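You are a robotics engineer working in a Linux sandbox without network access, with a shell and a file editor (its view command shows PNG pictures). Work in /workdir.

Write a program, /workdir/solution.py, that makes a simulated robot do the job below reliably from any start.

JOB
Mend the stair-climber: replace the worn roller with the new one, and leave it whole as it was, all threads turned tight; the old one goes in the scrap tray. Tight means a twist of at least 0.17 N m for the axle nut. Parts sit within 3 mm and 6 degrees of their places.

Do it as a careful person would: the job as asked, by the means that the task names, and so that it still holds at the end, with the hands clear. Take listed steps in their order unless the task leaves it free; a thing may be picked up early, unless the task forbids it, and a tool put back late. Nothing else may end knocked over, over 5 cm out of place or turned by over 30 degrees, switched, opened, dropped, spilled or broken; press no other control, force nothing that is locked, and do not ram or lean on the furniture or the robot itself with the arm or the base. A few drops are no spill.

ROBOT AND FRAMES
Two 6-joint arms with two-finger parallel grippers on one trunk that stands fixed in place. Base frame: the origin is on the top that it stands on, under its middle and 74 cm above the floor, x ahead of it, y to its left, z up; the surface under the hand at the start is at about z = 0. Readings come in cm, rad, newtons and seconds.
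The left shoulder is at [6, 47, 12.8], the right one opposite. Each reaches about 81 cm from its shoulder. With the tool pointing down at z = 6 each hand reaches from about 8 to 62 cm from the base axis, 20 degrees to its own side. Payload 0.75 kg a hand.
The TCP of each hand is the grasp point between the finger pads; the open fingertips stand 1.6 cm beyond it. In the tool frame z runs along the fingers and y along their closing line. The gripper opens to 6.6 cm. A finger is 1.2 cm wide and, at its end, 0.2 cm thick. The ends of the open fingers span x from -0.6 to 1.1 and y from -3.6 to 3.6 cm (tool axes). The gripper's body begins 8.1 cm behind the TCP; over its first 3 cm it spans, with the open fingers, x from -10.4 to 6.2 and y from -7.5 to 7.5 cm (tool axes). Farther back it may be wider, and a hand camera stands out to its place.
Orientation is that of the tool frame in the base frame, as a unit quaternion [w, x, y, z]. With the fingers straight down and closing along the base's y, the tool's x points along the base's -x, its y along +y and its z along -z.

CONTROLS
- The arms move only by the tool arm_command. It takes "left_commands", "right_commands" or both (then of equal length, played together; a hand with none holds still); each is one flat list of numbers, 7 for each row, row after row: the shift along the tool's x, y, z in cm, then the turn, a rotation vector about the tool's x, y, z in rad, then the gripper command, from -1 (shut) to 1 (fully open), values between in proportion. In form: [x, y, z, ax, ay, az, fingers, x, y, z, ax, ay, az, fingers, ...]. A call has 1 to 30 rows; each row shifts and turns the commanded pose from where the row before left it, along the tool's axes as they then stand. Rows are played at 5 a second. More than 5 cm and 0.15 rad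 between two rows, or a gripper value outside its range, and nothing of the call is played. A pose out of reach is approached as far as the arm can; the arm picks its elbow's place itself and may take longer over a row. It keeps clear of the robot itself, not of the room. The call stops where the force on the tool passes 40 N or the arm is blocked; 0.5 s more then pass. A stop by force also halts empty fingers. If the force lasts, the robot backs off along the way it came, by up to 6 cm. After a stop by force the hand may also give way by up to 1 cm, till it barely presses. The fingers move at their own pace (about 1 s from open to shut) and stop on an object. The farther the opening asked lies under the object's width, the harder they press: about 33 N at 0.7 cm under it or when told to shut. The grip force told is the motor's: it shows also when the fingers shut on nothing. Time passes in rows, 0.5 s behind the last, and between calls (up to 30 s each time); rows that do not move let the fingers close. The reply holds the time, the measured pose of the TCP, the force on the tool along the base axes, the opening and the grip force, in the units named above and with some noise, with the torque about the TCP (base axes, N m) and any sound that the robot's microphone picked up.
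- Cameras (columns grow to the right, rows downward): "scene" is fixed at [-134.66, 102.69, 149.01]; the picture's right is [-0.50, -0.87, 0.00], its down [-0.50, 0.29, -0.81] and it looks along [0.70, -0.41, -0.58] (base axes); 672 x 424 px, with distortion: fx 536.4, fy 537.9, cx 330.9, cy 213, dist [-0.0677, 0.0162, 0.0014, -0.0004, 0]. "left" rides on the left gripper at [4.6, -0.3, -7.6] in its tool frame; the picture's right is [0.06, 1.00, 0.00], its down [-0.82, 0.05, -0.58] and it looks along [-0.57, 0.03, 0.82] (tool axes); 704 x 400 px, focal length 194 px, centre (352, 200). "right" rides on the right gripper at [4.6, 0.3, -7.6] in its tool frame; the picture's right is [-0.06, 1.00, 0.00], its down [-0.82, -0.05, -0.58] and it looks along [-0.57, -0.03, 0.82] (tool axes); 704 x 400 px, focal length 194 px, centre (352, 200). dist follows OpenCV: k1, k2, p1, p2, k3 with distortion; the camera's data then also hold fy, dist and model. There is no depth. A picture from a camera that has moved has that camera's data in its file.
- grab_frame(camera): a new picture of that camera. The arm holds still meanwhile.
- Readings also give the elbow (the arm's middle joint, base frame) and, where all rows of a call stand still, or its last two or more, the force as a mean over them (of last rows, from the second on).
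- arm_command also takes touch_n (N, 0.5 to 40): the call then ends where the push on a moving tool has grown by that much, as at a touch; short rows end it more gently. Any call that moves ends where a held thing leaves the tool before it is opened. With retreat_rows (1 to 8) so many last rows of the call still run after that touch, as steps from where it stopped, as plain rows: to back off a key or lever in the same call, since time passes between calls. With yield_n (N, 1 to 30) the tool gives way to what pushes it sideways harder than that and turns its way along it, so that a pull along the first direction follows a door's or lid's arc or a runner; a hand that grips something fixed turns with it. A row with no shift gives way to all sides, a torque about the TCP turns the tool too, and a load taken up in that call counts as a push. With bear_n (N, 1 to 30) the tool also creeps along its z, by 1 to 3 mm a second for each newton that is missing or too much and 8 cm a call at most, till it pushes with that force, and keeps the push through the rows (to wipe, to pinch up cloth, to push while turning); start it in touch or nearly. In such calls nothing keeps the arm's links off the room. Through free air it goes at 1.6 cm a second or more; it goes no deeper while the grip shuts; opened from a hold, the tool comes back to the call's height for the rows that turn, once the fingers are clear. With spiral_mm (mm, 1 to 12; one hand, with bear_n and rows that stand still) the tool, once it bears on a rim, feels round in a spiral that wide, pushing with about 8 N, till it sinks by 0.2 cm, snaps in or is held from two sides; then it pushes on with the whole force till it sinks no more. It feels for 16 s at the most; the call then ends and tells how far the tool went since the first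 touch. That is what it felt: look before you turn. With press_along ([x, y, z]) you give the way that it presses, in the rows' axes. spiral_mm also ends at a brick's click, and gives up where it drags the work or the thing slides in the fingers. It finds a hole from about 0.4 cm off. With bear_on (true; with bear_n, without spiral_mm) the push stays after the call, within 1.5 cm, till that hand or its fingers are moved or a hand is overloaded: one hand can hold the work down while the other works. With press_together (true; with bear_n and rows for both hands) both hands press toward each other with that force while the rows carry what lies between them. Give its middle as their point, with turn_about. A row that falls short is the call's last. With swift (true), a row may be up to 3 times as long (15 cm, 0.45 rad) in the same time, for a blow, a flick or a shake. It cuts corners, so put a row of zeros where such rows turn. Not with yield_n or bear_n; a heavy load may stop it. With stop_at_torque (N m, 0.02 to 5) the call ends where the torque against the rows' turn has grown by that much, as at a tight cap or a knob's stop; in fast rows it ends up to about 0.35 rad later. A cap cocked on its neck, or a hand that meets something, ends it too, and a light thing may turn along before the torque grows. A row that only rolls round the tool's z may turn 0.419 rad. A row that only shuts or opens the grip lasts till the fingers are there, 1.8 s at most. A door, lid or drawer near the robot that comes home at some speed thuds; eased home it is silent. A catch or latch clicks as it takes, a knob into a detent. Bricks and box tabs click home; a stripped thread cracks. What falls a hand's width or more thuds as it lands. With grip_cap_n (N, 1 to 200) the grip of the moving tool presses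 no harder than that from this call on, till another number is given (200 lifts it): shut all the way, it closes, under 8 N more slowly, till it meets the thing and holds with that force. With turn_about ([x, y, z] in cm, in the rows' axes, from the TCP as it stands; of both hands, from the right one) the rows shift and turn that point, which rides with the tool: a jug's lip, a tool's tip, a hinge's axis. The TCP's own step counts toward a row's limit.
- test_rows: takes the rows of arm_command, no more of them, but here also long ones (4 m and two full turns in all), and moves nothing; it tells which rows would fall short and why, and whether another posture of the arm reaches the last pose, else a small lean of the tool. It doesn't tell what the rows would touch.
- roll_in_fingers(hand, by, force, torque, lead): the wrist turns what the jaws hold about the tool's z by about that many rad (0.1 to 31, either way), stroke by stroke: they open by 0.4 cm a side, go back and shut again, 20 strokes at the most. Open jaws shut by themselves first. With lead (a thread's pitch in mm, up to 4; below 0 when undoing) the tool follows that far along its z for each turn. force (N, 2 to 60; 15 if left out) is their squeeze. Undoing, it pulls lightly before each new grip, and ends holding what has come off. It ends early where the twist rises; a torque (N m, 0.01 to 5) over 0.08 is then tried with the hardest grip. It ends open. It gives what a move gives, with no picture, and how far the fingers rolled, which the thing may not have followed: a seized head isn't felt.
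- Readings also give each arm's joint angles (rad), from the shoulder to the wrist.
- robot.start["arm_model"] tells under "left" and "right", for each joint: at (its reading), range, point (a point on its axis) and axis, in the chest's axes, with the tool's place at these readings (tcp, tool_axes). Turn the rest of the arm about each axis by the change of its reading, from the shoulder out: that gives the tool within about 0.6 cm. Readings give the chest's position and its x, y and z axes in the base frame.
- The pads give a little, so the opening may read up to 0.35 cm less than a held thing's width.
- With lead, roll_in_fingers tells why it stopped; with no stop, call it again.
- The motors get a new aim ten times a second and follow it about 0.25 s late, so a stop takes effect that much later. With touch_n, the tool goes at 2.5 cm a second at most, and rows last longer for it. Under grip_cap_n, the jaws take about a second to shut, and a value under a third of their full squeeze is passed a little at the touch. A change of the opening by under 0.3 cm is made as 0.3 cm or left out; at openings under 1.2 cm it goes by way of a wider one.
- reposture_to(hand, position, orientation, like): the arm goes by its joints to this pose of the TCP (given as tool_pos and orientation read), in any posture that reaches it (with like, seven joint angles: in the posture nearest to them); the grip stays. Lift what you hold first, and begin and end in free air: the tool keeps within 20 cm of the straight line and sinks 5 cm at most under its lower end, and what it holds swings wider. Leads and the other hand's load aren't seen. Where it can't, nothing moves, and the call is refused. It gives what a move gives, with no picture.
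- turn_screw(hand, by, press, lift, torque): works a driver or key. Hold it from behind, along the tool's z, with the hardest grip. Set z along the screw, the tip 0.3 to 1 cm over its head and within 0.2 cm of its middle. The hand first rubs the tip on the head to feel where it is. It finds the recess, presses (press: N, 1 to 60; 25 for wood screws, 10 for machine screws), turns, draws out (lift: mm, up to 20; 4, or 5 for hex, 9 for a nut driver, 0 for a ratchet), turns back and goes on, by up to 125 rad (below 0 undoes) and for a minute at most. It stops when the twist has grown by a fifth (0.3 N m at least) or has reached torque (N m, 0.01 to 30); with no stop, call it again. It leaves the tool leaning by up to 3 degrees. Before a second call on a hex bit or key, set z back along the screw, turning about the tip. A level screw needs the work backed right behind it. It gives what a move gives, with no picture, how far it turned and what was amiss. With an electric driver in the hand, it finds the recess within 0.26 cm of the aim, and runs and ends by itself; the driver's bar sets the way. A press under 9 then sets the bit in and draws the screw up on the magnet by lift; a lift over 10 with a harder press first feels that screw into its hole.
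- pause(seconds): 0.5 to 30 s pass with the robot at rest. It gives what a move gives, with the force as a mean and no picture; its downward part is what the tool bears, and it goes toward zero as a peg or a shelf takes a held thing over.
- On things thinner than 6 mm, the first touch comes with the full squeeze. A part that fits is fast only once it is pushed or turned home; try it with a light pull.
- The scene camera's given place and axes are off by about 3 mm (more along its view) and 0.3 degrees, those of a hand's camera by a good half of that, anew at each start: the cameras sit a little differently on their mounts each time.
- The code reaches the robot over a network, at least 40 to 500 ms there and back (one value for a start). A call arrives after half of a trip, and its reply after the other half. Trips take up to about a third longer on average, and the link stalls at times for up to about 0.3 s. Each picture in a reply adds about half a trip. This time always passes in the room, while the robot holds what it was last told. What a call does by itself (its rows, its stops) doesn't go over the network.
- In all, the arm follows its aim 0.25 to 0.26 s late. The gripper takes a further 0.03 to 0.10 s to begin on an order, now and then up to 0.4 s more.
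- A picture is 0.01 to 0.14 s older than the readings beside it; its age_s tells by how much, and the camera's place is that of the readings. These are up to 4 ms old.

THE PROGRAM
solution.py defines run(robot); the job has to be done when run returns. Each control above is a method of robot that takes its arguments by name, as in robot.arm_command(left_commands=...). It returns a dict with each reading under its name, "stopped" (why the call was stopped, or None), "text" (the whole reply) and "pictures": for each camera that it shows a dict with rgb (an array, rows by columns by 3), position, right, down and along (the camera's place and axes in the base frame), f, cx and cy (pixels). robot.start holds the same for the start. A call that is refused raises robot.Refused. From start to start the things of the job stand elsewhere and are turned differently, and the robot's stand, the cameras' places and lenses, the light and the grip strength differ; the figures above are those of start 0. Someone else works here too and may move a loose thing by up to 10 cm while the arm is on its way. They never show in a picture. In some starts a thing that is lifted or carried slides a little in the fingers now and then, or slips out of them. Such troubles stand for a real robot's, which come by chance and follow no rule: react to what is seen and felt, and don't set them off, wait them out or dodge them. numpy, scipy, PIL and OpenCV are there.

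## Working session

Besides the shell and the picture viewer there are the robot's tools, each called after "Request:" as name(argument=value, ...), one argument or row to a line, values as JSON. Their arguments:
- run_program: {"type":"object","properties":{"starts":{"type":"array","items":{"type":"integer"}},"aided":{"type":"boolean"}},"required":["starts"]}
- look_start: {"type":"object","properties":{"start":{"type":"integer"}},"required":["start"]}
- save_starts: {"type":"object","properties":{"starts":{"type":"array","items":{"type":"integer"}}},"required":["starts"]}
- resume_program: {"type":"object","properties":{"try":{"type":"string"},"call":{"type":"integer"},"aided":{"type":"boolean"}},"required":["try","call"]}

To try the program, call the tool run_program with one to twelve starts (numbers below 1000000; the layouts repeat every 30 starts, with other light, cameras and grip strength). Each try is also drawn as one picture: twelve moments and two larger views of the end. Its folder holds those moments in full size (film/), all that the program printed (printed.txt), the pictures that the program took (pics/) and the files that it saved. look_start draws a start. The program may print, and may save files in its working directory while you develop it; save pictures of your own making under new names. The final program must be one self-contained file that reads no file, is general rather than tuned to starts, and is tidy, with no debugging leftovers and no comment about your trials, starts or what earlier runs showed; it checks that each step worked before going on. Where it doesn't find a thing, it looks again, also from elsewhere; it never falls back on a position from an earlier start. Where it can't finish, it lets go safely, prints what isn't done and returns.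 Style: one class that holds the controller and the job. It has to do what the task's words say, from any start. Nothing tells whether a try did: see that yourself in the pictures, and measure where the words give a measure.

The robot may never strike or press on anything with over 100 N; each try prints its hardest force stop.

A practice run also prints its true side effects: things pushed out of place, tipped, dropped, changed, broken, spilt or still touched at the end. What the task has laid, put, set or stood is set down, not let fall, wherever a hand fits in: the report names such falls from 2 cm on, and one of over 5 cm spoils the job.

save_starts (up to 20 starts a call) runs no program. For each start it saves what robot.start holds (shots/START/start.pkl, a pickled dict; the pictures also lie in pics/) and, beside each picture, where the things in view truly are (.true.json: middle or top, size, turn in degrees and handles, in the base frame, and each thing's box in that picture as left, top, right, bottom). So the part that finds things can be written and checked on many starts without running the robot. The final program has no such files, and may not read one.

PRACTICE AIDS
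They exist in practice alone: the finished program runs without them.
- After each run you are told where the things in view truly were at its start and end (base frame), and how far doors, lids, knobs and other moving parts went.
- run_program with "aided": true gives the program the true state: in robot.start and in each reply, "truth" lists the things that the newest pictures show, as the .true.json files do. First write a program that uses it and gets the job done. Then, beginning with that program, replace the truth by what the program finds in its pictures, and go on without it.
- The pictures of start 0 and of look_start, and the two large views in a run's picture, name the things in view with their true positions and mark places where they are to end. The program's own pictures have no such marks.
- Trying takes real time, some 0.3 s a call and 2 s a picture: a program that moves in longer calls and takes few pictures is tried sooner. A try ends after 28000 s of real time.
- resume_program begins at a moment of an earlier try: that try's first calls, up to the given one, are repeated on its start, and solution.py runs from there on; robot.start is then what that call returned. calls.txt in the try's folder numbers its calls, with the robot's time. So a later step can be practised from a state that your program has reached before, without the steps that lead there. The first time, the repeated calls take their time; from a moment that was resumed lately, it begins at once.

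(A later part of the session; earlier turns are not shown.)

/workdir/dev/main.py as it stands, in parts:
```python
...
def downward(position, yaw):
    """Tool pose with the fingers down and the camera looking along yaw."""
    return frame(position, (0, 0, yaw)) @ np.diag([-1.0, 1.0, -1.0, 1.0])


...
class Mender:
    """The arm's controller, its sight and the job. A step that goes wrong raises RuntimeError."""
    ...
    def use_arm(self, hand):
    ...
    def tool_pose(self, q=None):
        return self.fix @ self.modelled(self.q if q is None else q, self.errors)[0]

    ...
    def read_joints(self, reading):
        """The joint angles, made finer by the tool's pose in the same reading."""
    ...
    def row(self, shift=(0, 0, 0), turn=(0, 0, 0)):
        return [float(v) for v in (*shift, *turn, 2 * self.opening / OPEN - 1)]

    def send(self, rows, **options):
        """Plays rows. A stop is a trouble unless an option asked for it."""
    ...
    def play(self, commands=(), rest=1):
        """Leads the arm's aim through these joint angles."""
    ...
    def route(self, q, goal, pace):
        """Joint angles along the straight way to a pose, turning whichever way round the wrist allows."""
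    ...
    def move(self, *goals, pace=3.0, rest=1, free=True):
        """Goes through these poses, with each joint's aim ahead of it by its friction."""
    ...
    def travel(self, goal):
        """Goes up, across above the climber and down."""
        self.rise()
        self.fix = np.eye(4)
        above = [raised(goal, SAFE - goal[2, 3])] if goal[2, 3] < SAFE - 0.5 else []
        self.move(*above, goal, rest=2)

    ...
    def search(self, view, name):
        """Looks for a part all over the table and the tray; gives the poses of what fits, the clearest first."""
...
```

```bash
cd /workdir && for s in 0 1 3 8 9 16; do echo == $s; grep -n "screw_on" runs/019_start$s/log.txt | cut -c1-150; done; awk -F'[][]' '$2>=600 && $2<=700' runs/019_start0/raw.txt | grep -v " fit " | grep "screw_on" | cut -c1-215 | sed 's/ ax [^j]*j6/ j6/; s/tip [^j]*j6/j6/' | head -70
```

```text
== 0
129:[553] screw_on (nut0) -> None tip [ 5.32 -0.14  8.15] ax [ 1.  -0.9] j6 -2.68 lag [ -5 -10  -1  13   1  -5] F [-1.2, -2.4, 0.1] Tz 0.01 w 3.63
143:[636] screw_on (nut1) -> None tip [-2.33  4.68  8.12] ax [-0.3  0.4] j6 -2.61 lag [ -6 -12  -7  13   4  -5] F [-1.1, 0.8, 0.0] Tz -0.04 w 3.63
156:[714] screw_on (nut2) -> None tip [-2.69 -4.42  8.45] ax [-0.7 -1.8] j6 -2.70 lag [ -5 -12  -9  16   7   1] F [0.7, 1.9, 1.0] Tz 0.01 w 3.6
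== 1
133:[576] screw_on (nut0) -> None tip [ 5.58 -0.05  8.05] ax [1.5 1. ] j6 -2.62 lag [-1 -3 -2  2  2 -1] F [-2.4, -1.1, 0.2] Tz 0.0 w 3.6
148:[671] screw_on (nut1) -> None tip [-2.39  4.65  7.89] ax [ 0.7 -2. ] j6 2.63 lag [-1 -4 -1  3  0  1] F [-1.6, -2.7, -0.9] Tz 0.02 w 3.6
161:[747] screw_on (nut2) -> None tip [-2.78 -4.46  8.14] ax [-0.9  0.5] j6 -2.70 lag [-3 -4 -1  7 -1  0] F [-2.3, -3.6, -3.6] Tz 0.03 w 3.56
== 3
133:[582] screw_on (nut0) -> None tip [ 5.26 -0.06  8.21] ax [ 0.1 -1.3] j6 -2.62 lag [ -7 -11  -1  11   5 -11] F [1.8, 2.1, 0.3] Tz -0.08 w 3.62
146:[664] screw_on (nut1) -> None tip [-2.51  4.56  8.11] ax [ 0.  -0.3] j6 1.93 lag [ -7 -12   2  12   3  -4] F [-0.7, -4.3, -1.5] Tz 0.0 w 3.62
160:[744] screw_on (nut2) -> None tip [-2.78 -4.39  8.15] ax [-0.  -0.8] j6 -2.61 lag [ -7 -13   0  14   0  -5] F [-0.1, -5.0, -2.9] Tz 0.02 w 3.62
== 8
140:[619] screw_on (nut0) -> None tip [ 5.35 -0.16  8.3 ] ax [ 0.6 -0.8] j6 -1.52 lag [ -9 -10 -21  12  13 -17] F [-1.6, -2.2, -2.7] Tz 0.03 w 3.62
153:[693] screw_on (nut1) -> None tip [-2.46  4.44  8.37] ax [-1.1  1.8] j6 -2.69 lag [ -6 -16 -20   7  12 -11] F [0.9, -0.3, -0.2] Tz -0.06 w 3.62
173:[793] screw_on (nut2) -> None tip [-2.65 -4.4   8.06] ax [-0.4 -0.9] j6 -2.69 lag [ -9 -13 -22  12  12 -12] F [0.3, -3.1, -2.7] Tz -0.01 w 3.62
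== 9
129:[554] screw_on (nut0) -> None tip [ 5.45 -0.08  8.16] ax [-0.2 -0.9] j6 -2.46 lag [ -4 -11  17   8  -8  -3] F [-0.7, -0.9, -0.8] Tz 0.0 w 3.63
143:[628] screw_on (nut1) -> None tip [-2.54  4.69  8.29] ax [-0.6  0.6] j6 -2.70 lag [ -3 -14  15  10  -7   0] F [-2.3, -5.7, -0.8] Tz -0.01 w 3.61
156:[706] screw_on (nut2) -> None tip [-2.71 -4.39  8.11] ax [-0.3 -0.3] j6 -2.70 lag [-2 -8  9  8  1  2] F [-1.1, -2.7, -1.3] Tz -0.02 w 3.63
== 16
132:[578] screw_on (nut0) -> None tip [ 5.45 -0.07  8.01] ax [ 1.2 -0.1] j6 -2.45 lag [-11 -13   0  19   6 -12] F [-0.2, -0.6, -0.1] Tz -0.02 w 3.64
147:[676] screw_on (nut1) -> None tip [-2.65  4.64  8.35] ax [ 0.7 -2.2] j6 -2.62 lag [ -7 -17  -1  22   3  -6] F [0.9, 4.7, 0.9] Tz 0.01 w 3.56
160:[746] screw_on (nut2) -> None tip [-2.59 -4.43  8.26] ax [-0.7 -1.3] j6 2.56 lag [ -8 -14  -5  26   5 -11] F [-0.5, 0.3, -0.7] Tz 0.02 w 3.64
[600] 894.6 roll<stroke<screw_on j6 -2.83 lag [ -8 -13  -7  17   7 -22] F [1.4, 6.9, 2.3] Tz -0.07 w 3.42
[601] 895.9 jaws<stroke<screw_on j6 -2.84 lag [ -8 -13  -7  17   7  -9] F [-0.5, -2.0, 0.6] Tz -0.02 w 2.31
[602] 899.4 roll<stroke<screw_on j6 2.84 lag [ -8 -12  -7  13   4   9] F [-2.3, -7.0, -0.8] Tz 0.06 w 2.31
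[603] 901.1 jaws<stroke<screw_on j6 2.85 lag [ -8 -13  -6  11   2  -2] F [-0.2, -1.3, -0.8] Tz 0.06 w 3.42
[604] 904.6 roll<stroke<screw_on j6 -2.83 lag [ -8 -12  -5  18   2 -23] F [0.5, -0.2, 0.3] Tz -0.05 w 3.42
[605] 905.9 jaws<stroke<screw_on j6 -2.84 lag [ -8 -12  -6  18   4 -14] F [0.7, 2.5, 1.8] Tz -0.02 w 2.34
[606] 909.3 roll<stroke<screw_on j6 2.84 lag [ -7 -13  -7  12   7   9] F [-1.0, -1.7, -0.6] Tz 0.02 w 2.34
[607] 910.6 jaws<stroke<screw_on j6 2.86 lag [ -7 -12  -7  17   0  -6] F [0.4, 0.6, 0.6] Tz -0.02 w 3.45
[608] 914.1 roll<stroke<screw_on j6 -2.83 lag [ -8 -12  -7  19   3 -23] F [-0.6, -6.6, -2.0] Tz -0.01 w 3.45
[609] 915.8 jaws<stroke<screw_on j6 -2.84 lag [ -8 -12  -6  19   6 -14] F [0.1, 1.7, 1.8] Tz -0.01 w 2.34
[610] 919.4 roll<stroke<screw_on j6 2.85 lag [ -8 -12  -7  16   7   1] F [-0.6, 1.4, -0.2] Tz 0.05 w 2.34
[611] 920.6 jaws<stroke<screw_on j6 2.85 lag [ -8 -12  -7  14   6  -5] F [-0.7, -2.8, -2.1] Tz 0.05 w 3.45
[612] 924.1 roll<stroke<screw_on j6 -2.83 lag [ -8 -12  -5  18   1 -23] F [0.1, 0.1, -0.9] Tz 0.0 w 3.45
[613] 925.4 jaws<stroke<screw_on j6 -2.84 lag [ -9 -12  -5  18   2  -9] F [1.5, 2.7, 2.8] Tz -0.02 w 2.37
[614] 927.3 roll<stroke<screw_on j6 -0.75 lag [ -4 -12  -6  19  -8   4] F [0.3, -8.5, 4.2] Tz 0.01 w 2.34
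[615] 928.2 roll<screw_on<put_on j6 -0.50 lag [ -6 -12  -7  21  -9   1] F [-1.2, -5.7, 7.6] Tz 0.04 w 2.34
[616] 929.0 roll<screw_on<put_on j6 -0.26 lag [ -7 -11  -8  19  -9   6] F [-0.5, -4.7, 6.3] Tz 0.08 w 2.34
[617] 929.9 roll<screw_on<put_on j6 -0.00 lag [ -8 -11  -8  19  -9   4] F [-2.0, -9.1, 0.9] Tz 0.04 w 2.34
[618] 930.8 roll<screw_on<put_on j6 0.25 lag [ -8 -11  -8  17  -8  -1] F [-2.0, -6.6, 1.0] Tz 0.05 w 2.37
[619] 931.7 roll<screw_on<put_on j6 0.50 lag [ -8 -11  -8  15  -7   3] F [-0.3, -5.2, -0.3] Tz 0.06 w 2.37
[620] 932.6 roll<screw_on<put_on j6 0.75 lag [ -8 -12  -7  14  -5   1] F [-1.1, 1.4, 4.1] Tz 0.05 w 2.37
[621] 933.6 roll<screw_on<put_on j6 1.00 lag [ -9 -11  -7  13  -3  -2] F [-1.2, -7.2, 0.2] Tz 0.04 w 2.34
[622] 934.6 roll<screw_on<put_on j6 1.25 lag [ -9 -12  -7  12  -3  -1] F [-1.5, -4.5, 0.2] Tz 0.01 w 2.34
[623] 935.5 roll<screw_on<put_on j6 1.50 lag [ -9 -12  -7  11  -1   4] F [-1.1, -3.5, 0.6] Tz 0.06 w 2.34
[624] 936.4 roll<screw_on<put_on j6 1.75 lag [ -9 -12  -6  12   0   1] F [-0.4, -1.8, 0.1] Tz -0.01 w 2.34
[625] 937.2 roll<screw_on<put_on j6 2.00 lag [ -9 -12  -6  12   2   2] F [-1.2, -1.9, -1.2] Tz 0.04 w 2.34
[626] 938.2 roll<screw_on<put_on j6 2.25 lag [ -9 -12  -6  15   3   0] F [-1.4, -6.6, -0.9] Tz 0.06 w 2.34
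[627] 939.3 roll<screw_on<put_on j6 2.49 lag [ -8 -12  -5  14   2   5] F [-0.7, -4.4, 0.4] Tz 0.06 w 2.34
[628] 940.2 roll<screw_on<put_on j6 2.74 lag [ -7 -12  -5  16   4  15] F [0.0, -1.7, -0.4] Tz 0.18 w 2.34
[629] 941.5 jaws<stroke<screw_on j6 2.75 lag [ -7 -12  -5  15   4  -1] F [-0.4, -1.3, -1.7] Tz 0.04 w 3.36
[630] 945.0 roll<stroke<screw_on j6 -2.83 lag [ -7 -12  -4  18   2 -23] F [-0.2, -4.1, -2.7] Tz -0.01 w 3.36
[631] 946.5 jaws<stroke<screw_on j6 -2.84 lag [ -7 -12  -3  18   0  -6] F [-0.7, -2.6, -0.8] Tz 0.01 w 2.31
[632] 947.3 roll<stroke<screw_on j6 -2.77 lag [ -7 -12  -3  19   3  16] F [1.1, 0.1, 0.0] Tz 0.27 w 2.31
[633] 948.2 roll<screw_on<put_on j6 -2.68 lag [ -7 -12  -3  21   3  14] F [1.5, 0.9, -0.1] Tz 0.26 w 2.31
[634] 949.1 roll<screw_on<put_on j6 -2.61 lag [ -7 -12  -3  21   2  19] F [0.3, -4.4, 0.3] Tz 0.4 w 2.31
[635] 950.0 relax<screw_on<put_on j6 -2.61 lag [ -5 -12  -7  13   4  -6] F [-0.1, -0.7, 0.2] Tz 0.02 w 2.31
[636] 951.2 jaws<screw_on<put_on j6 -2.61 lag [ -6 -12  -7  13   4  -5] F [-1.1, 0.8, 0.0] Tz -0.04 w 3.63
[661] 986.1 glide<line_up<screw_on j6 -2.89 lag [-6  4  1 16  1  0] F [2.0, 1.0, 4.1] Tz 0.05 w 2.31 PART [ 1.   0.  14.7] [-0. -0.]
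[662] 987.2 glide<line_up<screw_on j6 -2.88 lag [-5  0  7 17 -3 -2] F [0.1, 0.8, 4.2] Tz -0.01 w 2.31 PART [ 1.   0.5 11.2] [-0.   0.1]
[663] 988.3 glide<line_up<screw_on j6 -2.87 lag [-6 -4 10 18 -5 -7] F [1.0, 0.9, 4.5] Tz 0.01 w 2.31 PART [-0.   0.6  9.3] [-0.   0.2]
[666] 991.0 heave<touch_down<screw_on j6 -2.87 lag [-5 11  5 19  0 -7] F [0.0, -2.6, 12.4] Tz 0.01 w 2.31 PART [ 0.4 -0.7  6.2] [0.2 0.4]
[667] 992.5 heave<touch_down<screw_on j6 -2.87 lag [-5 13  5 19  1 -8] F [-0.1, -0.9, 15.4] Tz 0.01 w 2.31 PART [ 0.3 -0.8  6.1] [0.2 0.4]
[668] 994.0 heave<touch_down<screw_on j6 -2.87 lag [-5 18  4 19  1 -9] F [-1.0, -6.8, 13.3] Tz 0.0 w 2.31 PART [ 0.2 -0.8  6.1] [0.2 0.5]
[669] 997.6 roll<screw_on<put_on j6 2.85 lag [-7 13  2 17  2  3] F [-0.8, -2.7, 9.8] Tz 0.03 w 2.31 PART [-0.8 -1.2  4. ] [-0.   0.8]
[672] 999.7 relax<let_go<screw_on j6 2.85 lag [ -6 -13  -8  17   6  -5] F [-0.7, -6.6, -7.8] Tz 0.01 w 2.31 PART [ 0.4 -0.3  4.7] [0.5 2.2]
[673] 1001.9 jaws<let_go<screw_on j6 2.85 lag [ -5 -13  -7  15   6  -5] F [0.8, 1.2, 1.0] Tz 0.0 w 3.51 PART [ 0.3 -0.1  4.8] [0.6 2.1]
[674] 1002.9 jaws<stroke<screw_on j6 2.85 lag [ -5 -13  -7  15   7  -5] F [0.4, 1.4, 1.0] Tz 0.01 w 3.51
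[675] 1006.4 roll<stroke<screw_on j6 -2.83 lag [ -8 -12  -7  16   6 -18] F [0.3, -1.5, -2.5] Tz 0.0 w 3.51
[676] 1007.7 jaws<stroke<screw_on j6 -2.85 lag [ -6 -12  -6  19   3  -3] F [0.6, -3.4, 1.2] Tz -0.01 w 2.34
[677] 1011.2 roll<stroke<screw_on j6 2.85 lag [ -5 -12  -7  21   3   5] F [2.2, 1.7, 0.1] Tz 0.07 w 2.34
[678] 1012.5 jaws<stroke<screw_on j6 2.86 lag [ -7 -12  -7  19   4  -7] F [1.0, 2.1, 0.0] Tz -0.02 w 3.45
[679] 1015.9 roll<stroke<screw_on j6 -2.83 lag [ -9 -12  -6  18   4 -21] F [-0.1, -2.3, -2.3] Tz -0.04 w 3.45
[680] 1017.2 jaws<stroke<screw_on j6 -2.84 lag [ -5 -12  -4  19   1 -10] F [-0.4, -4.3, 0.2] Tz -0.01 w 2.37
[681] 1020.7 roll<stroke<screw_on j6 2.84 lag [ -4 -12  -5  19   2  12] F [1.1, -0.5, -0.8] Tz 0.02 w 2.34
[682] 1022.0 jaws<stroke<screw_on j6 2.85 lag [ -7 -12  -5  19   4  -5] F [0.9, 1.0, 0.2] Tz 0.03 w 3.36
[683] 1025.5 roll<stroke<screw_on j6 -2.83 lag [ -8 -12  -4  18   6 -20] F [1.0, 2.7, 1.0] Tz 0.05 w 3.36
[684] 1027.0 jaws<stroke<screw_on j6 -2.84 lag [ -5 -12  -4  21   5  -5] F [0.6, 1.2, -0.6] Tz 0.0 w 2.37
[685] 1030.4 roll<stroke<screw_on j6 2.84 lag [ -4 -12  -4  19   1  13] F [1.4, 0.8, -0.1] Tz 0.03 w 2.37
[686] 1031.7 jaws<stroke<screw_on j6 2.85 lag [ -8 -12  -5  19   4  -2] F [1.3, 3.3, 0.5] Tz 0.07 w 3.39
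[687] 1035.2 roll<stroke<screw_on j6 -2.83 lag [ -8 -12  -4  17   5 -19] F [0.4, -0.3, 0.2] Tz -0.02 w 3.39
[688] 1036.5 jaws<stroke<screw_on j6 -2.85 lag [ -5 -12  -4  20   5  -5] F [-0.5, -3.3, 0.0] Tz 0.02 w 2.37
[689] 1040.0 roll<stroke<screw_on j6 2.84 lag [ -5 -12  -5  19   5   9] F [1.7, 0.5, -0.2] Tz -0.02 w 2.37
[690] 1041.2 jaws<stroke<screw_on j6 2.85 lag [ -5 -12  -4  17   3  -4] F [-0.5, -3.3, -3.1] Tz 0.04 w 3.39
[691] 1044.7 roll<stroke<screw_on j6 -2.83 lag [ -7 -12  -4  17   5 -17] F [0.0, -2.6, -3.0] Tz 0.0 w 3.39
[692] 1046.0 jaws<stroke<screw_on j6 -2.85 lag [ -5 -12  -4  19   4  -4] F [-0.9, -2.6, -0.4] Tz -0.04 w 2.37
[693] 1047.9 roll<stroke<screw_on j6 -0.76 lag [ -5 -12  -4  21   1   9] F [0.9, 0.4, 0.9] Tz 0.06 w 2.37
[694] 1048.8 roll<screw_on<put_on j6 -0.50 lag [ -6 -12  -5  21   1   3] F [1.8, -1.3, 0.3] Tz 0.06 w 2.37
[695] 1049.8 roll<screw_on<put_on j6 -0.25 lag [ -5 -12  -5  20   1   3] F [1.0, 0.3, 1.3] Tz 0.03 w 2.37
[696] 1050.6 roll<screw_on<put_on j6 -0.01 lag [ -5 -12  -6  19   2   7] F [1.5, 0.1, 0.5] Tz 0.04 w 2.37
[697] 1051.5 roll<screw_on<put_on j6 0.25 lag [ -5 -12  -5  18   2   5] F [2.1, 3.4, -0.3] Tz 0.05 w 2.37
```

```bash
cd /workdir && for s in 0 1 3 8 9 16; do echo == $s; grep -o "^\[[0-9]*\].*heard: [a-z ,]*" runs/019_start$s/log.txt | sed 's/ *! arm_command.*heard/ heard/' | tr '\n' ' '; echo; grep "pull_cap" runs/019_start$s/raw.txt | sed 's/ ax [^j]*j6/ j6/; s/pull_cap[^ ]* //' | cut -c1-120; done; awk -F'[][]' '$2>=775 && $2<=866' runs/019_start9/raw.txt | grep "press_cap<\|recover" | grep -v "heave" | cut -c1-215 | sed 's/ ax [^j]*j6/ j6/; s/<slide_on<put_on//; s/lag.*F/F/' | head -60
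```

```text
== 0
[34] heard: pop [783] heard: snap [789] heard: pop [802] heard: snap [806] heard: pop [853] heard: snap 
[30] 46.3 tip [0.02 0.11 9.65] j6 -0.03 lag [-5 -6 -2 10 -3 -4] F [1.2, 2.7, 4.6] Tz 0.03 w 2.67 PART [-0.1  0.1  0. ] [
[31] 47.4 tip [0.02 0.12 9.65] j6 -0.03 lag [ -5 -16  -6  10  -3  -3] F [-0.9, -0.7, -4.8] Tz -0.01 w 2.67 PART [-0.1  0
[32] 48.5 tip [0.02 0.11 9.65] j6 -0.03 lag [ -5 -25 -10  10  -3  -3] F [-1.4, -3.9, -15.6] Tz 0.02 w 2.67 PART [-0.1  0
[33] 49.6 tip [0.01 0.11 9.65] j6 -0.03 lag [ -6 -35 -14  11  -3  -3] F [-0.2, -0.1, -15.4] Tz 0.03 w 2.67 PART [-0.2  0
[34] 50.6 tip [ 0.03  0.15 10.17] j6 -0.03 lag [ -6 -35 -13  13 -10 -10] F [-0.7, -3.2, -9.1] Tz 0.06 w 2.67 PART [0.  0
== 1
[33] heard: pop 
[30] 47.3 tip [0.05 0.13 9.55] j6 -0.01 lag [ 0 -9  2  6 -5 -5] F [-1.3, -2.2, -1.4] Tz 0.0 w 2.72 PART [-0.1  0.1 -0. ]
[31] 48.3 tip [0.05 0.12 9.55] j6 -0.01 lag [  0 -20  -2   7  -5  -5] F [-4.6, -7.4, -11.1] Tz -0.02 w 2.72 PART [-0.1  
[32] 49.3 tip [0.05 0.12 9.55] j6 -0.02 lag [  0 -30  -6   8  -5  -3] F [-2.3, -2.0, -11.2] Tz -0.01 w 2.72 PART [-0.1  
[33] 50.4 tip [0.06 0.14 9.85] j6 -0.02 lag [  0 -38  -4   8 -13  -3] F [-3.4, -5.1, -8.0] Tz 0.03 w 2.72 PART [-0.1  0.
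== 3
[32] heard: pop 
[29] 42.6 tip [-0.01  0.08  9.59] j6 -0.05 lag [ -3 -12   3  12  -5  -9] F [-0.9, -3.8, -6.4] Tz -0.01 w 2.68 PART [-0.3
[30] 43.6 tip [-0.02  0.08  9.59] j6 -0.05 lag [ -3 -23  -1  11  -4  -9] F [-0.1, 1.2, -6.7] Tz -0.01 w 2.68 PART [-0.3 
[31] 44.5 tip [-0.02  0.08  9.58] j6 -0.05 lag [ -3 -33  -5  11  -3  -9] F [-0.8, -1.2, -12.8] Tz -0.05 w 2.68 PART [-0.
[32] 45.5 tip [-0.02  0.12 10.04] j6 -0.05 lag [ -3 -34  -7  10  -4  -4] F [-1.5, -2.4, -7.8] Tz -0.02 w 2.68 PART [-0.3
== 8
[32] heard: pop 
[30] 42.1 tip [-0.   -0.05  9.59] j6 -0.00 lag [-2 -8 -1  8 -7 -4] F [-1.2, -5.3, 0.3] Tz 0.06 w 2.65 PART [ 0.1 -0.   0
[31] 43.1 tip [-0.01 -0.05  9.59] j6 -0.01 lag [ -2 -17  -5   8  -7  -3] F [0.8, 1.7, -3.2] Tz 0.0 w 2.65 PART [ 0.  -0.
[32] 44.1 tip [-0.01  0.    9.75] j6 -0.01 lag [ -3 -25  -5   7 -11  -3] F [-1.6, -5.4, -6.7] Tz 0.02 w 2.65 PART [0.  0
[33] 45.0 tip [-0.02 -0.01  9.8 ] j6 -0.00 lag [ -3 -35  -8   8 -15  -5] F [-1.1, -2.2, -5.8] Tz 0.06 w 2.65 PART [-0.  
[34] 46.0 tip [-0.   -0.    9.87] j6 -0.00 lag [ -5 -43 -12  12 -15  -8] F [-2.4, -7.4, -9.2] Tz 0.02 w 2.65 PART [0.1 0
== 9
[33] heard: pop [783] heard: snap [788] heard: pop [807] heard: snap [811] heard: pop [825] heard: snap [828] heard: pop [840] heard: snap [844] heard: pop [861] heard: snap [862] heard: pop 
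[30] 44.9 tip [0.08 0.18 9.59] j6 0.02 lag [ -2 -10   1   8   0  -7] F [3.5, 6.4, 2.4] Tz 0.03 w 2.66 PART [ 0.1 -0.1 -0
[31] 45.9 tip [0.07 0.18 9.6 ] j6 0.02 lag [ -2 -21  -4   9   1  -7] F [0.9, -1.3, -8.6] Tz 0.02 w 2.66 PART [ 0.  -0.2 
[32] 46.9 tip [0.07 0.18 9.6 ] j6 0.02 lag [ -2 -32  -8   8   1  -7] F [-0.3, -2.4, -13.7] Tz 0.02 w 2.66 PART [-0.  -0.
[33] 47.9 tip [ 0.09  0.3  10.43] j6 0.02 lag [ -4 -26 -10  12   0  -8] F [1.7, 1.0, -5.4] Tz 0.01 w 2.66 PART [0.2 1.1 
== 16
[33] heard: pop 
[30] 52.3 tip [0.02 0.13 9.54] j6 0.05 lag [ -2 -12  -4  17  -1  -9] F [1.2, 1.4, 2.6] Tz 0.02 w 2.66 PART [-0.2  0.   0
[31] 53.4 tip [0.02 0.13 9.54] j6 0.05 lag [ -2 -22  -9  17  -1  -9] F [-0.4, -2.2, -9.3] Tz 0.04 w 2.66 PART [-0.2  0.1
[32] 54.6 tip [0.   0.13 9.54] j6 0.04 lag [ -1 -32 -13  15   0  -7] F [0.4, 1.6, -9.3] Tz 0.0 w 2.66 PART [-0.3  0.1 -0
[33] 55.8 tip [0.02 0.15 9.76] j6 0.05 lag [ -2 -37 -15  17  -1  -8] F [-0.5, -3.9, -6.9] Tz 0.0 w 2.66 PART [-0.1  0.3 
[34] 57.0 tip [0.01 0.16 9.93] j6 0.04 lag [ -3 -45 -14  17  -9  -7] F [-1.7, -3.4, -7.9] Tz 0.02 w 2.66 PART [-0.3  0.4
[780] 1086.2 press_cap tip [0.03 0.06 9.71] j6 0.02 F [-0.6, 2.2, 8.6] Tz 0.02 w 2.68 PART [0.3 0.5 1.5] [0.3 1.1]
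[781] 1087.2 press_cap tip [0.02 0.06 9.71] j6 0.02 F [-1.6, -1.8, 9.8] Tz -0.06 w 2.68 PART [0.2 0.4 1.5] [0.4 1.1]
[782] 1088.2 press_cap tip [0.02 0.06 9.69] j6 0.02 F [0.9, 4.7, 20.4] Tz -0.02 w 2.68 PART [0.1 0.4 1.3] [0.4 1.1]
[783] 1089.2 press_cap tip [0.04 0.11 9.59] j6 0.02 F [-3.7, -4.4, 19.4] Tz -0.02 w 2.68 PART [0.3 0.9 0.3] [0.4 1.1]
[784] 1090.2 press_cap tip [0.03 0.1  9.59] j6 0.02 F [-1.0, 2.9, 27.2] Tz -0.01 w 2.68 PART [0.3 0.8 0.3] [0.4 1.2]
[785] 1091.2 press_cap tip [0.03 0.09 9.55] j6 0.02 F [1.8, 6.2, 31.4] Tz 0.0 w 2.68 PART [ 0.3  0.7 -0.1] [0.4 1.2]
[786] 1092.2 press_cap tip [0.01 0.03 9.11] j6 0.02 F [0.3, 4.0, 36.6] Tz -0.01 w 2.64 PART [ 0.   0.1 -4.5] [0.6 1.7]
[787] 1093.2 press_cap tip [-0.01  0.02  9.12] j6 0.02 F [-1.1, -2.0, -3.6] Tz 0.0 w 2.64 PART [-0.1 -0.  -4.4] [0.7 1.8]
[788] 1095.0 move<rise<recover tip [-0.01  0.02 12.84] j6 0.02 F [-0.7, 0.2, -6.3] Tz 0.03 w 2.64 PART [-0.1 -0.  32.8] [1.  2.4]
[804] 1111.0 press_cap tip [-0.    0.01  9.23] j6 0.01 F [0.1, 2.6, 10.4] Tz 0.0 w 2.64 PART [0.3 0.8 1.3] [0.3 1.4]
[805] 1112.0 press_cap tip [0.01 0.01 9.22] j6 0.01 F [0.1, 4.0, 18.1] Tz 0.0 w 2.64 PART [0.4 0.8 1.1] [0.3 1.4]
[806] 1113.0 press_cap tip [0.01 0.01 9.21] j6 0.01 F [-2.8, -0.1, 19.3] Tz 0.01 w 2.64 PART [0.4 0.8 1. ] [0.3 1.4]
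[807] 1114.0 press_cap tip [-0.01  0.03  9.13] j6 0.01 F [-2.1, 0.8, 23.8] Tz -0.07 w 2.64 PART [0.3 1.  0.2] [0.3 1.4]
[808] 1114.9 press_cap tip [-0.01  0.03  9.13] j6 0.01 F [-1.0, -0.2, 29.6] Tz 0.0 w 2.64 PART [0.3 1.  0.2] [0.3 1.4]
[809] 1115.9 press_cap tip [-0.01  0.03  9.13] j6 0.01 F [1.3, 6.1, 38.4] Tz 0.03 w 2.64 PART [0.3 1.  0.2] [0.3 1.4]
[810] 1116.8 press_cap tip [-0.02  0.03  9.13] j6 0.01 F [-1.4, -2.4, -4.4] Tz -0.05 w 2.64 PART [0.2 1.  0.3] [0.4 1.4]
[811] 1118.6 move<rise<recover tip [-0.07  0.04 12.89] j6 0.01 F [-0.1, -0.2, -6.9] Tz 0.02 w 2.64 PART [-0.3  1.1 37.8] [0.7 2.1]
[822] 1131.1 press_cap tip [-0.04  0.01  9.24] j6 0.02 F [0.0, 2.1, 4.8] Tz 0.03 w 2.64 PART [-0.   0.8  1.4] [0.2 0.8]
[823] 1132.1 press_cap tip [-0.04  0.01  9.23] j6 0.02 F [-0.4, 2.3, 13.2] Tz -0.02 w 2.64 PART [-0.   0.8  1.3] [0.2 0.8]
[824] 1133.1 press_cap tip [-0.04  0.01  9.22] j6 0.02 F [0.3, 1.7, 16.3] Tz 0.0 w 2.64 PART [-0.   0.8  1.2] [0.3 0.8]
[825] 1134.0 press_cap tip [-0.04  0.03  9.13] j6 0.02 F [-1.4, -0.5, 19.1] Tz 0.0 w 2.62 PART [0.  1.1 0.3] [0.4 0.9]
[826] 1135.0 press_cap tip [-0.04  0.03  9.13] j6 0.02 F [3.3, 9.0, 32.2] Tz 0.02 w 2.62 PART [0.  1.1 0.3] [0.4 0.9]
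[827] 1136.2 press_cap tip [-0.05  0.03  9.13] j6 0.02 F [-1.2, -3.3, -3.9] Tz -0.02 w 2.62 PART [-0.1  1.1  0.3] [0.4 0.9]
[828] 1138.0 move<rise<recover tip [-0.11 -0.05 12.88] j6 0.02 F [1.3, 0.5, -6.1] Tz 0.05 w 2.62 PART [-0.7  0.3 37.8] [0.7 1.6]
[837] 1146.8 press_cap tip [-0.06 -0.01  9.23] j6 0.01 F [-1.0, -1.4, 10.2] Tz 0.01 w 2.62 PART [-0.2  0.9  1.3] [0.3 0.8]
[838] 1147.8 press_cap tip [-0.06 -0.01  9.21] j6 0.01 F [-3.6, -7.8, 13.4] Tz 0.02 w 2.62 PART [-0.1  0.8  1.2] [0.3 1. ]
[839] 1148.8 press_cap tip [-0.06 -0.01  9.2 ] j6 0.01 F [-2.5, -2.3, 19.1] Tz -0.03 w 2.62 PART [-0.1  0.8  1.1] [0.4 1. ]
[840] 1149.8 press_cap tip [-0.06  0.01  9.11] j6 0.01 F [1.5, 6.1, 32.0] Tz 0.01 w 2.62 PART [-0.1  1.1  0.2] [0.4 1. ]
[841] 1150.8 press_cap tip [-0.05  0.01  9.1 ] j6 0.01 F [-1.2, -2.8, 29.7] Tz 0.04 w 2.62 PART [-0.1  1.1  0.1] [0.4 1. ]
[842] 1151.8 press_cap tip [-0.05  0.01  9.1 ] j6 0.01 F [0.3, 3.7, 39.7] Tz 0.02 w 2.62 PART [-0.1  1.1  0.1] [0.4 1. ]
[843] 1152.6 press_cap tip [-0.07  0.01  9.11] j6 0.01 F [-1.3, -3.2, -3.0] Tz 0.0 w 2.62 PART [-0.2  1.1  0.2] [0.4 1. ]
[844] 1154.4 move<rise<recover tip [-0.12 -0.01 12.9 ] j6 0.01 F [0.3, 0.8, -5.3] Tz 0.02 w 2.62 PART [-0.7  0.8 38.1] [0.7 1.6]
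[858] 1167.0 press_cap tip [ 0.   -0.05  9.26] j6 0.01 F [-2.1, -5.8, 4.9] Tz 0.0 w 2.62 PART [0.5 0.5 1.8] [0.2 0.5]
[859] 1168.0 press_cap tip [ 0.01 -0.06  9.25] j6 0.01 F [-3.2, -7.8, 10.5] Tz -0.04 w 2.62 PART [0.6 0.4 1.7] [0.2 0.6]
[860] 1168.9 press_cap tip [ 0.02 -0.05  9.25] j6 0.01 F [-3.1, -4.4, 16.0] Tz -0.01 w 2.62 PART [0.7 0.4 1.6] [0.2 0.6]
[861] 1169.9 press_cap tip [ 0.01 -0.02  9.17] j6 0.01 F [0.1, 0.1, 24.4] Tz 0.05 w 2.62 PART [0.6 0.8 0.9] [0.2 0.6]
[862] 1170.9 press_cap tip [ 0.02 -0.03  9.17] j6 0.01 F [-0.8, 0.5, 28.8] Tz 0.01 w 2.62 PART [0.7 0.7 0.9] [0.2 0.6]
[863] 1171.9 press_cap tip [ 0.01 -0.02  9.18] j6 0.01 F [-0.8, 1.6, 35.3] Tz 0.02 w 2.62 PART [0.6 0.7 0.9] [0.3 0.6]
[864] 1172.9 press_cap tip [ 0.02 -0.03  9.17] j6 0.01 F [-1.4, -1.8, 38.2] Tz 0.01 w 2.62 PART [0.7 0.7 0.9] [0.2 0.6]
[865] 1173.8 press_cap tip [-0.   -0.02  9.17] j6 0.01 F [-1.0, -3.0, -0.5] Tz 0.02 w 2.62 PART [0.5 0.7 0.9] [0.4 0.5]
```

```bash
cd /workdir && cat > dev/twist.py <<'E'
import sys,re,glob
for d in sorted(glob.glob(f'runs/{sys.argv[1]}_*')):
    L=[l for l in open(d+'/raw.txt') if ' fit ' not in l]
    for i,l in enumerate(L):
        if re.search(r' relax<(screw_on|tighten)',l):
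            out=[]
            for k in L[max(i-9,0):i]:
                if ' roll<' not in k: continue
                m=re.search(r'j6 (\S+) lag \[(.*?)\].*Tz (\S+) w (\S+)',k)
                if float(m[4])>3: out.append('|'); continue
                out.append(f'{m[1]}:{m[3]}/{m[2].split()[-1]}')
            print(d[-8:],l.split()[0],' '.join(out[-7:]), 'w',m[4])
E
python3 dev/twist.py 019
```

```text
9_start0 [552] 2.24:0.09/7 2.48:0.19/15 2.56:0.24/16 2.65:0.28/15 | -2.77:0.38/22 -2.69:0.34/18 w 2.34
9_start0 [635] 2.25:0.06/0 2.49:0.06/5 2.74:0.18/15 | -2.77:0.27/16 -2.68:0.26/14 -2.61:0.4/19 w 2.31
9_start0 [713] 1.99:0.06/13 2.25:0.01/4 2.49:0.07/11 2.72:0.28/26 | -2.77:0.3/22 -2.70:0.38/27 w 2.31
9_start1 [575] 2.24:0.04/14 2.48:0.14/22 2.72:0.27/35 | -2.77:0.27/23 -2.69:0.26/25 -2.62:0.38/29 w 2.32
9_start1 [670] 1.49:0.07/10 1.74:0.04/10 1.99:0.03/10 2.24:0.1/13 2.47:0.28/26 2.56:0.32/20 2.63:0.48/33 w 2.32
9_start1 [746] 1.99:0.06/13 2.23:0.05/16 2.48:0.11/18 2.72:0.26/26 | -2.77:0.31/24 -2.70:0.37/30 w 2.36
_start16 [577] 2.73:0.2/19 | -2.76:0.24/14 -2.68:0.17/8 -2.61:0.27/19 -2.53:0.3/20 -2.46:0.39/26 w 2.3
_start16 [675] 2.25:0.08/4 2.50:0.04/5 2.74:0.21/11 | -2.77:0.28/16 -2.69:0.3/18 -2.61:0.34/21 w 2.38
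_start16 [745] 1.24:0.02/7 1.49:0.05/6 1.75:-0.02/3 1.99:0.04/11 2.24:0.07/7 2.48:0.29/23 2.55:0.43/25 w 2.34
9_start3 [581] 2.24:0.09/6 2.49:0.1/8 2.74:0.23/14 | -2.77:0.33/20 -2.70:0.32/26 -2.62:0.38/30 w 2.32
9_start3 [663] 0.79:0.06/9 1.04:0.08/7 1.29:0.05/12 1.54:0.11/10 1.79:0.15/15 1.86:0.25/23 1.93:0.34/26 w 2.32
9_start3 [743] 2.49:0.15/9 2.57:0.21/10 2.64:0.3/18 | -2.76:0.19/13 -2.68:0.28/14 -2.61:0.34/21 w 2.32
9_start8 [618] -2.49:-0.01/-6 -2.25:-0.01/-4 -2.00:0.05/-3 -1.76:0.17/8 -1.68:0.21/8 -1.61:0.31/15 -1.52:0.34/10 w 2.33
9_start8 [692] 2.00:0.04/2 2.25:0.03/2 2.49:0.13/8 2.73:0.3/20 | -2.76:0.28/15 -2.69:0.33/19 w 2.33
9_start8 [792] 2.25:0.07/-1 2.49:0.16/6 2.58:0.17/-1 2.66:0.24/2 | -2.76:0.35/13 -2.69:0.37/19 w 2.33
9_start9 [553] 2.73:0.16/20 | -2.77:0.31/24 -2.69:0.16/20 -2.61:0.28/19 -2.54:0.3/26 -2.46:0.39/34 w 2.31
9_start9 [627] 2.24:0.07/13 2.48:0.18/23 2.56:0.23/24 2.63:0.3/26 | -2.78:0.32/25 -2.70:0.36/27 w 2.31
9_start9 [705] 1.98:0.09/18 2.23:0.07/19 2.48:0.11/17 2.72:0.28/31 | -2.78:0.34/34 -2.71:0.38/37 w 2.33
```

```bash
cd /workdir && grep -n "has not followed" runs/019_*/log.txt | cut -c1-160 | head; grep -n "  ! " runs/019_*/log.txt | grep -v "heard\|stops so far" | cut -c1-330 | head -20; awk -F'[][]' '$2>=770' runs/019_start3/raw.txt | grep -v " fit " | cut -c1-200 | sed 's/ F .*Tz/ Tz/' | tail -22
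```

```text
runs/019_start3/log.txt:181:[800]   X straddle (cap,[-6.37 -7.58 -0.01],3.97,_) RuntimeError('the hand has not followed')
runs/019_start3/log.txt:182:[800]   X put_on (cap,True) RuntimeError('the hand has not followed')
runs/019_start3/log.txt:184:[803]   X on_pin (cap) RuntimeError('the hand has not followed')
runs/019_start3/log.txt:185:[803]   X put_on (cap,True) RuntimeError('the hand has not followed')
runs/019_start3/log.txt:192:[828]   X line_up (1.43) RuntimeError('the hand has not followed')
runs/019_start3/log.txt:193:[828]   X put_on (cap,True) RuntimeError('the hand has not followed')
runs/019_start3/log.txt:195:[831]   X line_up (1.43) RuntimeError('the hand has not followed')
runs/019_start3/log.txt:196:[831]   X put_on (cap,True) RuntimeError('the hand has not followed')
runs/019_start3/log.txt:228:    raise RuntimeError("the hand has not followed")
runs/019_start3/log.txt:229:RuntimeError: the hand has not followed
[802] 1073.7 move<travel<on_pin tip [-20.9   -6.63  34.77] ax [-2. -1.] j6 2.94 lag [ -525    13   670   -26  -692 -3006] Tz 0.02 w 6.56
[803] 1074.5 relax<move<travel tip [-20.78  -6.56  34.78] ax [-2.1 -1. ] j6 2.95 lag [ -1 -13  -1  12   6 -15] Tz 0.02 w 6.56
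[804] 1075.4 jaws<on_pin<put_on tip [-20.78  -6.57  34.78] ax [-2.1 -1. ] j6 2.95 lag [ -1 -13  -1  12   6 -15] Tz 0.02 w 6.56
[805] 1080.4 move<travel<on_pin tip [ 0.57 -0.04 14.53] ax [-0.2 -0.4] j6 -0.04 lag [  6  -2   6   8  -2 -26] Tz -0.01 w 6.56
[807] 1081.5 jaws<locate<put_on tip [ 0.6   0.01 14.47] ax [-0.3 -0.4] j6 -0.04 lag [  6  -3   5   9  -2 -26] Tz -0.01 w 6.56
[808] 1083.7 move<travel<locate tip [ 7.88 -4.7  24.24] ax [-0.2 -0. ] j6 0.17 lag [  6 -19 -28   5  16 -15] Tz 0.03 w 6.56
[810] 1086.7 move<travel<locate tip [  6.29 -17.32  24.58] ax [0.1 0.8] j6 1.05 lag [ -5 -11 -11   4  11 -26] Tz 0.0 w 6.56
[812] 1092.6 move<travel<locate tip [  2.43 -13.29  24.36] ax [-0.1 -0.4] j6 -1.78 lag [ -3   9 -20   7   8 -35] Tz -0.02 w 6.56
[814] 1094.2 jaws<straddle<pick tip [  2.44 -13.26  24.4 ] ax [-0.1 -0.4] j6 -1.78 lag [ -3   9 -19   7   8 -35] Tz 0.04 w 4.28
[815] 1098.1 move<travel<straddle tip [-18.01  -2.03   2.63] ax [ 0.3 -0.3] j6 -2.15 lag [ 12 -13  16  11  -2 -23] Tz -0.02 w 4.28
[817] 1099.6 move<glide<straddle tip [-18.39  -2.12   1.05] ax [ 0.3 -0.2] j6 -2.13 lag [ 12 -17  21  19  -4 -23] Tz 0.08 w 4.28
[818] 1100.6 glide<straddle<pick tip [-18.64  -2.63   0.52] ax [-0.1 -0.5] j6 -2.13 lag [ 13 -21  24  15 -10 -29] Tz -0.03 w 4.28
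[819] 1101.5 glide<straddle<pick tip [-18.55  -2.64   0.24] ax [ 0.1 -0.1] j6 -2.14 lag [ 13 -22  19  16  -5 -27] Tz -0.05 w 4.28
[820] 1102.3 snap<snap<find tip [-18.56  -2.64   0.22] ax [ 0.1 -0. ] j6 -2.14 lag [ 12 -23  18  16  -3 -28] Tz -0.03 w 4.28
[822] 1103.6 jaws<grip<pick tip [-18.56  -2.66   0.2 ] ax [ 0.1 -0. ] j6 -2.14 lag [ 12 -23  17  16  -3 -28] Tz -0.02 w 2.7
[823] 1105.5 move<rise<pick tip [-18.64  -2.75   5.05] ax [ 0.2 -0.6] j6 -2.14 lag [ 10 -48  -1  15   6 -25] Tz 0.01 w 2.7
[824] 1106.3 snap<snap<pick tip [-18.66  -2.7    5.14] ax [ 0.1 -0.5] j6 -2.14 lag [ 10 -47   2  15   5 -25] Tz 0.05 w 2.7
[826] 1107.8 move<rise<travel tip [-18.78  -2.68  13.01] ax [ 0.2 -0.8] j6 -2.14 lag [  8 -47  -3  14  11 -23] Tz -0.01 w 2.7
[827] 1109.0 move<travel<line_up tip [-16.99  -2.49  12.71] ax [ 0.1 -1.5] j6 -1.96 lag [-407   43  -26   16  -39 1882] Tz 0.05 w 2.7
[828] 1111.1 relax<move<travel tip [-11.5   -7.17  14.37] ax [ 0.4 -0.3] j6 -3.06 lag [ 118  184 -209   24   30 1076] Tz -0.03 w 2.7
[830] 1113.5 move<travel<line_up tip [-11.42  -7.29  12.64] ax [0.5 0.8] j6 -3.04 lag [-296  254 -304   30   67 2966] Tz -0.01 w 2.7
[831] 1118.2 relax<move<travel tip [-1.43  1.49 14.17] ax [-0.2 -0.6] j6 -0.33 lag [  268  -315   451     1  -176 -2738] Tz 0.03 w 2.7 PART [-13.9  13.   46.9] [0.  0.6]
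```

```bash
cd /workdir && for s in 0 1 3 8 9 16; do echo == $s; grep -v "^$" runs/019_start$s/printed.txt | cut -c1-150 | head -12; done; cat dev/off.py | head -70
```

```text
== 0
cap: stopped in row 2 (right hand): the force on the tool passed its limit at 41 N (the readings are from after the stop); the commanded pose is now t
cap: stopped in row 2 (right hand): the force on the tool passed its limit at 43 N (the readings are from after the stop); the commanded pose is now t
cap: stopped in row 2 (right hand): the force on the tool passed its limit at 42 N (the readings are from after the stop); the commanded pose is now t
cap: stopped in row 2 (right hand): the force on the tool passed its limit at 42 N (the readings are from after the stop); the commanded pose is now t
cap: stopped in row 2 (right hand): the force on the tool passed its limit at 40 N (the readings are from after the stop); the commanded pose is now t
ENDED RuntimeError('stopped in row 2 (right hand): the force on the tool passed its limit at 40 N (the readings are from after the stop); the commande
== 1
collar: the collar is not in its place
collar: the collar is not in its place
collar: the collar is not in its place
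collar: the collar is not in its place
collar: the collar is not in its place
ENDED RuntimeError('the collar is not in its place')
== 3
cap: the cap is not where it was seen
cap: the hand has not followed
cap: the hand has not followed
cap: the hand has not followed
cap: the hand has not followed
ENDED RuntimeError('the hand has not followed')
== 8
roller: the hand has not followed
roller: the hand has not followed
nut2: the nut2 is not where it was seen
collar: the collar is not where it was seen
collar: a pose is out of reach
collar: a pose is out of reach
collar: a pose is out of reach
collar: a pose is out of reach
ENDED RuntimeError('a pose is out of reach')
== 9
cap: stopped in row 2 (right hand): the force on the tool passed its limit at 44 N (the readings are from after the stop); the commanded pose is now t
cap: stopped in row 2 (right hand): the force on the tool passed its limit at 41 N (the readings are from after the stop); the commanded pose is now t
cap: stopped in row 2 (right hand): the force on the tool passed its limit at 40 N (the readings are from after the stop); the commanded pose is now t
cap: stopped in row 2 (right hand): the force on the tool passed its limit at 43 N (the readings are from after the stop); the commanded pose is now t
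cap: stopped in row 2 (right hand): the force on the tool passed its limit at 42 N (the readings are from after the stop); the commanded pose is now t
ENDED RuntimeError('stopped in row 2 (right hand): the force on the tool passed its limit at 42 N (the readings are from after the stop); the commande
== 16
collar: a pose is out of reach
collar: the collar is not in its place
collar: the collar is not in its place
collar: the collar is not in its place
collar: the collar is not to be seen
ENDED RuntimeError('the collar is not to be seen')
import sys,pickle,glob,numpy as np,cv2
sys.path.insert(0,'/workdir/dev')
from main import *
np.set_printoptions(suppress=True,linewidth=200,precision=2)
def state(run,tag):
    m=Mender.__new__(Mender); vars(m).update(pickle.load(open(f'/workdir/runs/{run}/state_{tag}.pkl','rb'))[1]); return m
def load(run,n):
    d=pickle.load(open(f'/workdir/runs/{run}/v/{n:04d}.pkl','rb')); v=Data(**d['view'])
    v.image=cv2.imread(f'/workdir/runs/{run}/v/{n:04d}.png')[...,::-1].astype('f4').copy()
    m=Mender.__new__(Mender)
    if 'state' in d:
        vars(m).update(d['state']); m.sightings=[]
        if m.bare is not None: m.bare=np.unpackbits(m.bare)[:TABLE[...,0].size].reshape(TABLE.shape[:2])>0
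    else: m.mount=d['mount']; m.site=d['site']; m.mounted=d['mounted']; m.worn=d['worn']; m.star=np.eye(4); m.held=None; m.loose={}
    m.mask_fingers(v); return m,v,d
def edges(m,v,shapes,pose):
    P=[];G=[]
    for c,s,n,_ in m.visible(v,shapes,inv(v.camera)@pose):
        p=m.project(v,s); o,w=m.find_edges(v,p,n,c,2); P.append(p); G.append((abs(o)<1)&(w>0.2))
    if not P: return []
    P=np.vstack(P); G=np.concatenate(G); return [(P[G],(0,255,0)),(P[~G],(255,0,255))]
def show(v,pts,box=None,sc=4):
    if box is None:
        P=np.vstack([p for p,c in pts]); c=(P.min(0)+P.max(0))/2; box=(int(np.clip(c[0]-65,0,574)),int(np.clip(c[1]-65,0,270)),130,130)
    x,y,w,h=box; im=cv2.resize(v.image[y:y+h,x:x+w].astype('u1')[...,::-1],None,fx=sc,fy=sc,interpolation=cv2.INTER_CUBIC)
    for P,col in pts:
        for u,t in P: cv2.circle(im,(int(round((u-x+0.5)*sc-0.5)),int(round((t-y+0.5)*sc-0.5))),1,col,-1)
    return im
def grid(ims,cols,out='/workdir/m.png'):
    ims=list(ims)+[ims[0]*0]*(-len(ims)%cols); cv2.imwrite(out,np.vstack([np.hstack(ims[k:k+cols]) for k in range(0,len(ims),cols)]))
def topview(m,marks=(),sc=3):
    im=np.where(m.bare[...,None],np.array([120,170,200]),np.array([60,60,60])).astype('u1')[::-1,::-1]; im=cv2.resize(im,None,fx=sc,fy=sc,interpolation=0)
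    def px(p): return int((41.75-p[1])*2*sc),int((51.75-p[0])*2*sc)
    for p in m.obstacles(): cv2.circle(im,px(p),1,(0,0,255) if p[2]>12 else (255,100,0),-1)
    for p,r,yaw in marks:
        cv2.circle(im,px(p),int(r*2*sc),(0,160,0),2)
        if yaw is not None: cv2.line(im,px(p),px(np.array(p[:2])+4*np.array([np.cos(yaw),np.sin(yaw)])),(0,0,0),1)
    return im
```

```bash
cd /workdir && sed -n '826,830p' runs/019_start3/calls.txt | cut -c1-400; grep -n "short\|reach" runs/019_start3/calls.txt | head -3 | cut -c1-300; grep -n "" runs/019_start3/log.txt | sed -n '172,186p' | cut -c1-200;  awk -F'[][]' '$2>=785 && $2<=803' runs/019_start3/raw.txt | grep -v " fit " | cut -c1-200 | sed 's/ F .*Tz/ Tz/'
```

```text
826 1107.8 s arm_command
827 1109.0 s arm_command
828 1111.1 s arm_command
829 1111.9 s arm_command
830 1113.5 s arm_command
172:[781] touch_down (0.40) -> True tip [ 0.04 -0.03  8.56] ax [-0.7 -1.6] j6 -0.06 lag [-6 16  6 12  2 -1] F [-0.9, 2.3, 13.6] Tz 0.0 w 2.88 PART [ 0.2 -0.5  2.1] [0.3 1.4]
173:[786] is_seated (_,collar) -> True 
174:[786] put_on (collar,False) -> None 
175:[786] STATE put_oncollar real 1658 clock 1042.5
176:[790]   X straddle (cap,[  1.65 -12.07  -0.04],4.05,_) RuntimeError('the cap is not where it was seen')
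177:[790]   X put_on (cap,False) RuntimeError('the cap is not where it was seen')
178:[791] recover () -> None 
179:[794] on_pin (cap) -> None 
180:[797] locate (cap) -> None 
181:[800]   X straddle (cap,[-6.37 -7.58 -0.01],3.97,_) RuntimeError('the hand has not followed')
182:[800]   X put_on (cap,True) RuntimeError('the hand has not followed')
183:[800] recover () -> None 
184:[803]   X on_pin (cap) RuntimeError('the hand has not followed')
185:[803]   X put_on (cap,True) RuntimeError('the hand has not followed')
186:[803] recover () -> None 
[785] 1042.5 snap<snap<look tip [ 0.04  0.04 11.98] ax [-0.7 -1.7] j6 -0.06 lag [ -5 -31  -3  10   5  -4] Tz -0.02 w 4.16
[787] 1043.6 jaws<straddle<pick tip [ 0.02  0.08 12.02] ax [-0.6 -1.8] j6 -0.06 lag [ -5 -30  -3   9   5  -3] Tz -0.02 w 4.16
[788] 1044.6 move<rise<travel tip [ 0.01  0.11 13.07] ax [-0.6 -2.1] j6 -0.06 lag [ -6 -33  -8  10   9  -2] Tz -0.02 w 4.16
[789] 1050.8 move<travel<straddle tip [-10.58  -7.41   2.97] ax [ 0.2 -0. ] j6 -2.40 lag [-2  7  4 18 -2 -8] Tz 0.01 w 4.16
[791] 1053.8 move<rise<recover tip [-10.77  -7.43  13.24] ax [ 0.1 -0.3] j6 -2.41 lag [ -6 -29  -9  15   7  -7] Tz -0.02 w 4.16
[792] 1055.2 jaws<on_pin<put_on tip [-10.78  -7.42  13.45] ax [0.  0.1] j6 -2.41 lag [ -6 -23  -8  15   7  -7] Tz -0.01 w 6.56
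[793] 1060.4 move<travel<on_pin tip [-0.1   0.17 14.59] ax [-0.4 -0.2] j6 -0.05 lag [-8  0 -4  8  3 -1] Tz 0.04 w 6.56
[795] 1061.5 jaws<locate<put_on tip [-0.06  0.27 14.62] ax [-0.4 -0.1] j6 -0.05 lag [-8  0 -4  8  3 -1] Tz 0.02 w 6.56
[796] 1063.7 move<travel<locate tip [-10.54  -7.13  16.17] ax [0.3 0.3] j6 -0.05 lag [ -3 -28   2  13   7  -4] Tz 0.03 w 6.56
[798] 1065.2 jaws<straddle<pick tip [-10.54  -7.18  16.17] ax [0.3 0.2] j6 -0.05 lag [ -4 -27   1  14   6  -4] Tz 0.03 w 4.28
[799] 1066.6 move<travel<straddle tip [-11.98  -6.52  15.65] ax [0.3 0.1] j6 -0.40 lag [  141   306    38    23  -332 -1750] Tz -0.07 w 4.28
[800] 1070.0 relax<move<travel tip [-19.62 -10.99  27.93] ax [ 1.1 -1.1] j6 1.70 lag [ -255    38   349    19  -422 -2113] Tz 0.07 w 4.28
[801] 1071.3 jaws<on_pin<put_on tip [-19.67 -11.02  28.03] ax [ 1. -1.] j6 1.71 lag [ -256    39   351    18  -423 -2122] Tz 0.01 w 6.56
[802] 1073.7 move<travel<on_pin tip [-20.9   -6.63  34.77] ax [-2. -1.] j6 2.94 lag [ -525    13   670   -26  -692 -3006] Tz 0.02 w 6.56
[803] 1074.5 relax<move<travel tip [-20.78  -6.56  34.78] ax [-2.1 -1. ] j6 2.95 lag [ -1 -13  -1  12   6 -15] Tz 0.02 w 6.56
```

```bash
cd /workdir && cp dev/main.py dev/main_v4.py && cat > dev/exp1.py <<'E'

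def run(robot):
    np.set_printoptions(suppress=True, precision=2)
    m = Mender(robot)
    m.move(downward((24, 47, 26), 0))
    m.use_arm("right")
    def odd(r): return [l for l in r['text'].split('\n') if not l.startswith(('clock','left_','right_','chest','head'))]
    for target, yaw in (((2, -6, 15), 2.0), ((55, 5, 15), 0.8)):
        m.travel(downward((18, -16, 15), yaw))
        path = m.route(m.q, downward(target, yaw), 3.0) if target[0] < 50 else None
        if path is None:
            m.send([m.row((-4.5,0,0))]*12 + [m.row()])
        else:
            m.play(path)
        print(m.reading['stopped'], odd(m.reading), list(m.reading.keys()))
        print('at', m.tool_pose()[:3, 3], m.reading['clock'])
        m.send([m.row()] * 3); print('still', m.tool_pose()[:3, 3], odd(m.reading))
        m.send([m.row((1,0,0))] * 3+[m.row()]*2); print('3 back', m.tool_pose()[:3, 3], odd(m.reading))
        r = m.reading
        m.reading = robot.reposture_to(hand='right', position=r['right_tool_pos'], orientation=r['right_orientation'], like=r['right_joint angles'])
        m.command = m.q.copy(); m.q = m.read_joints(m.reading); print('repost', m.tool_pose()[:3, 3], (m.command - m.q) * 1e3, odd(m.reading), m.reading['clock'] - r['clock'])
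E
python3 - <<'E'
s=open('/workdir/dev/main.py').read()
open('/workdir/solution.py','w').write(s+open('/workdir/dev/exp1.py').read())
E
```

```text
(no output)
```

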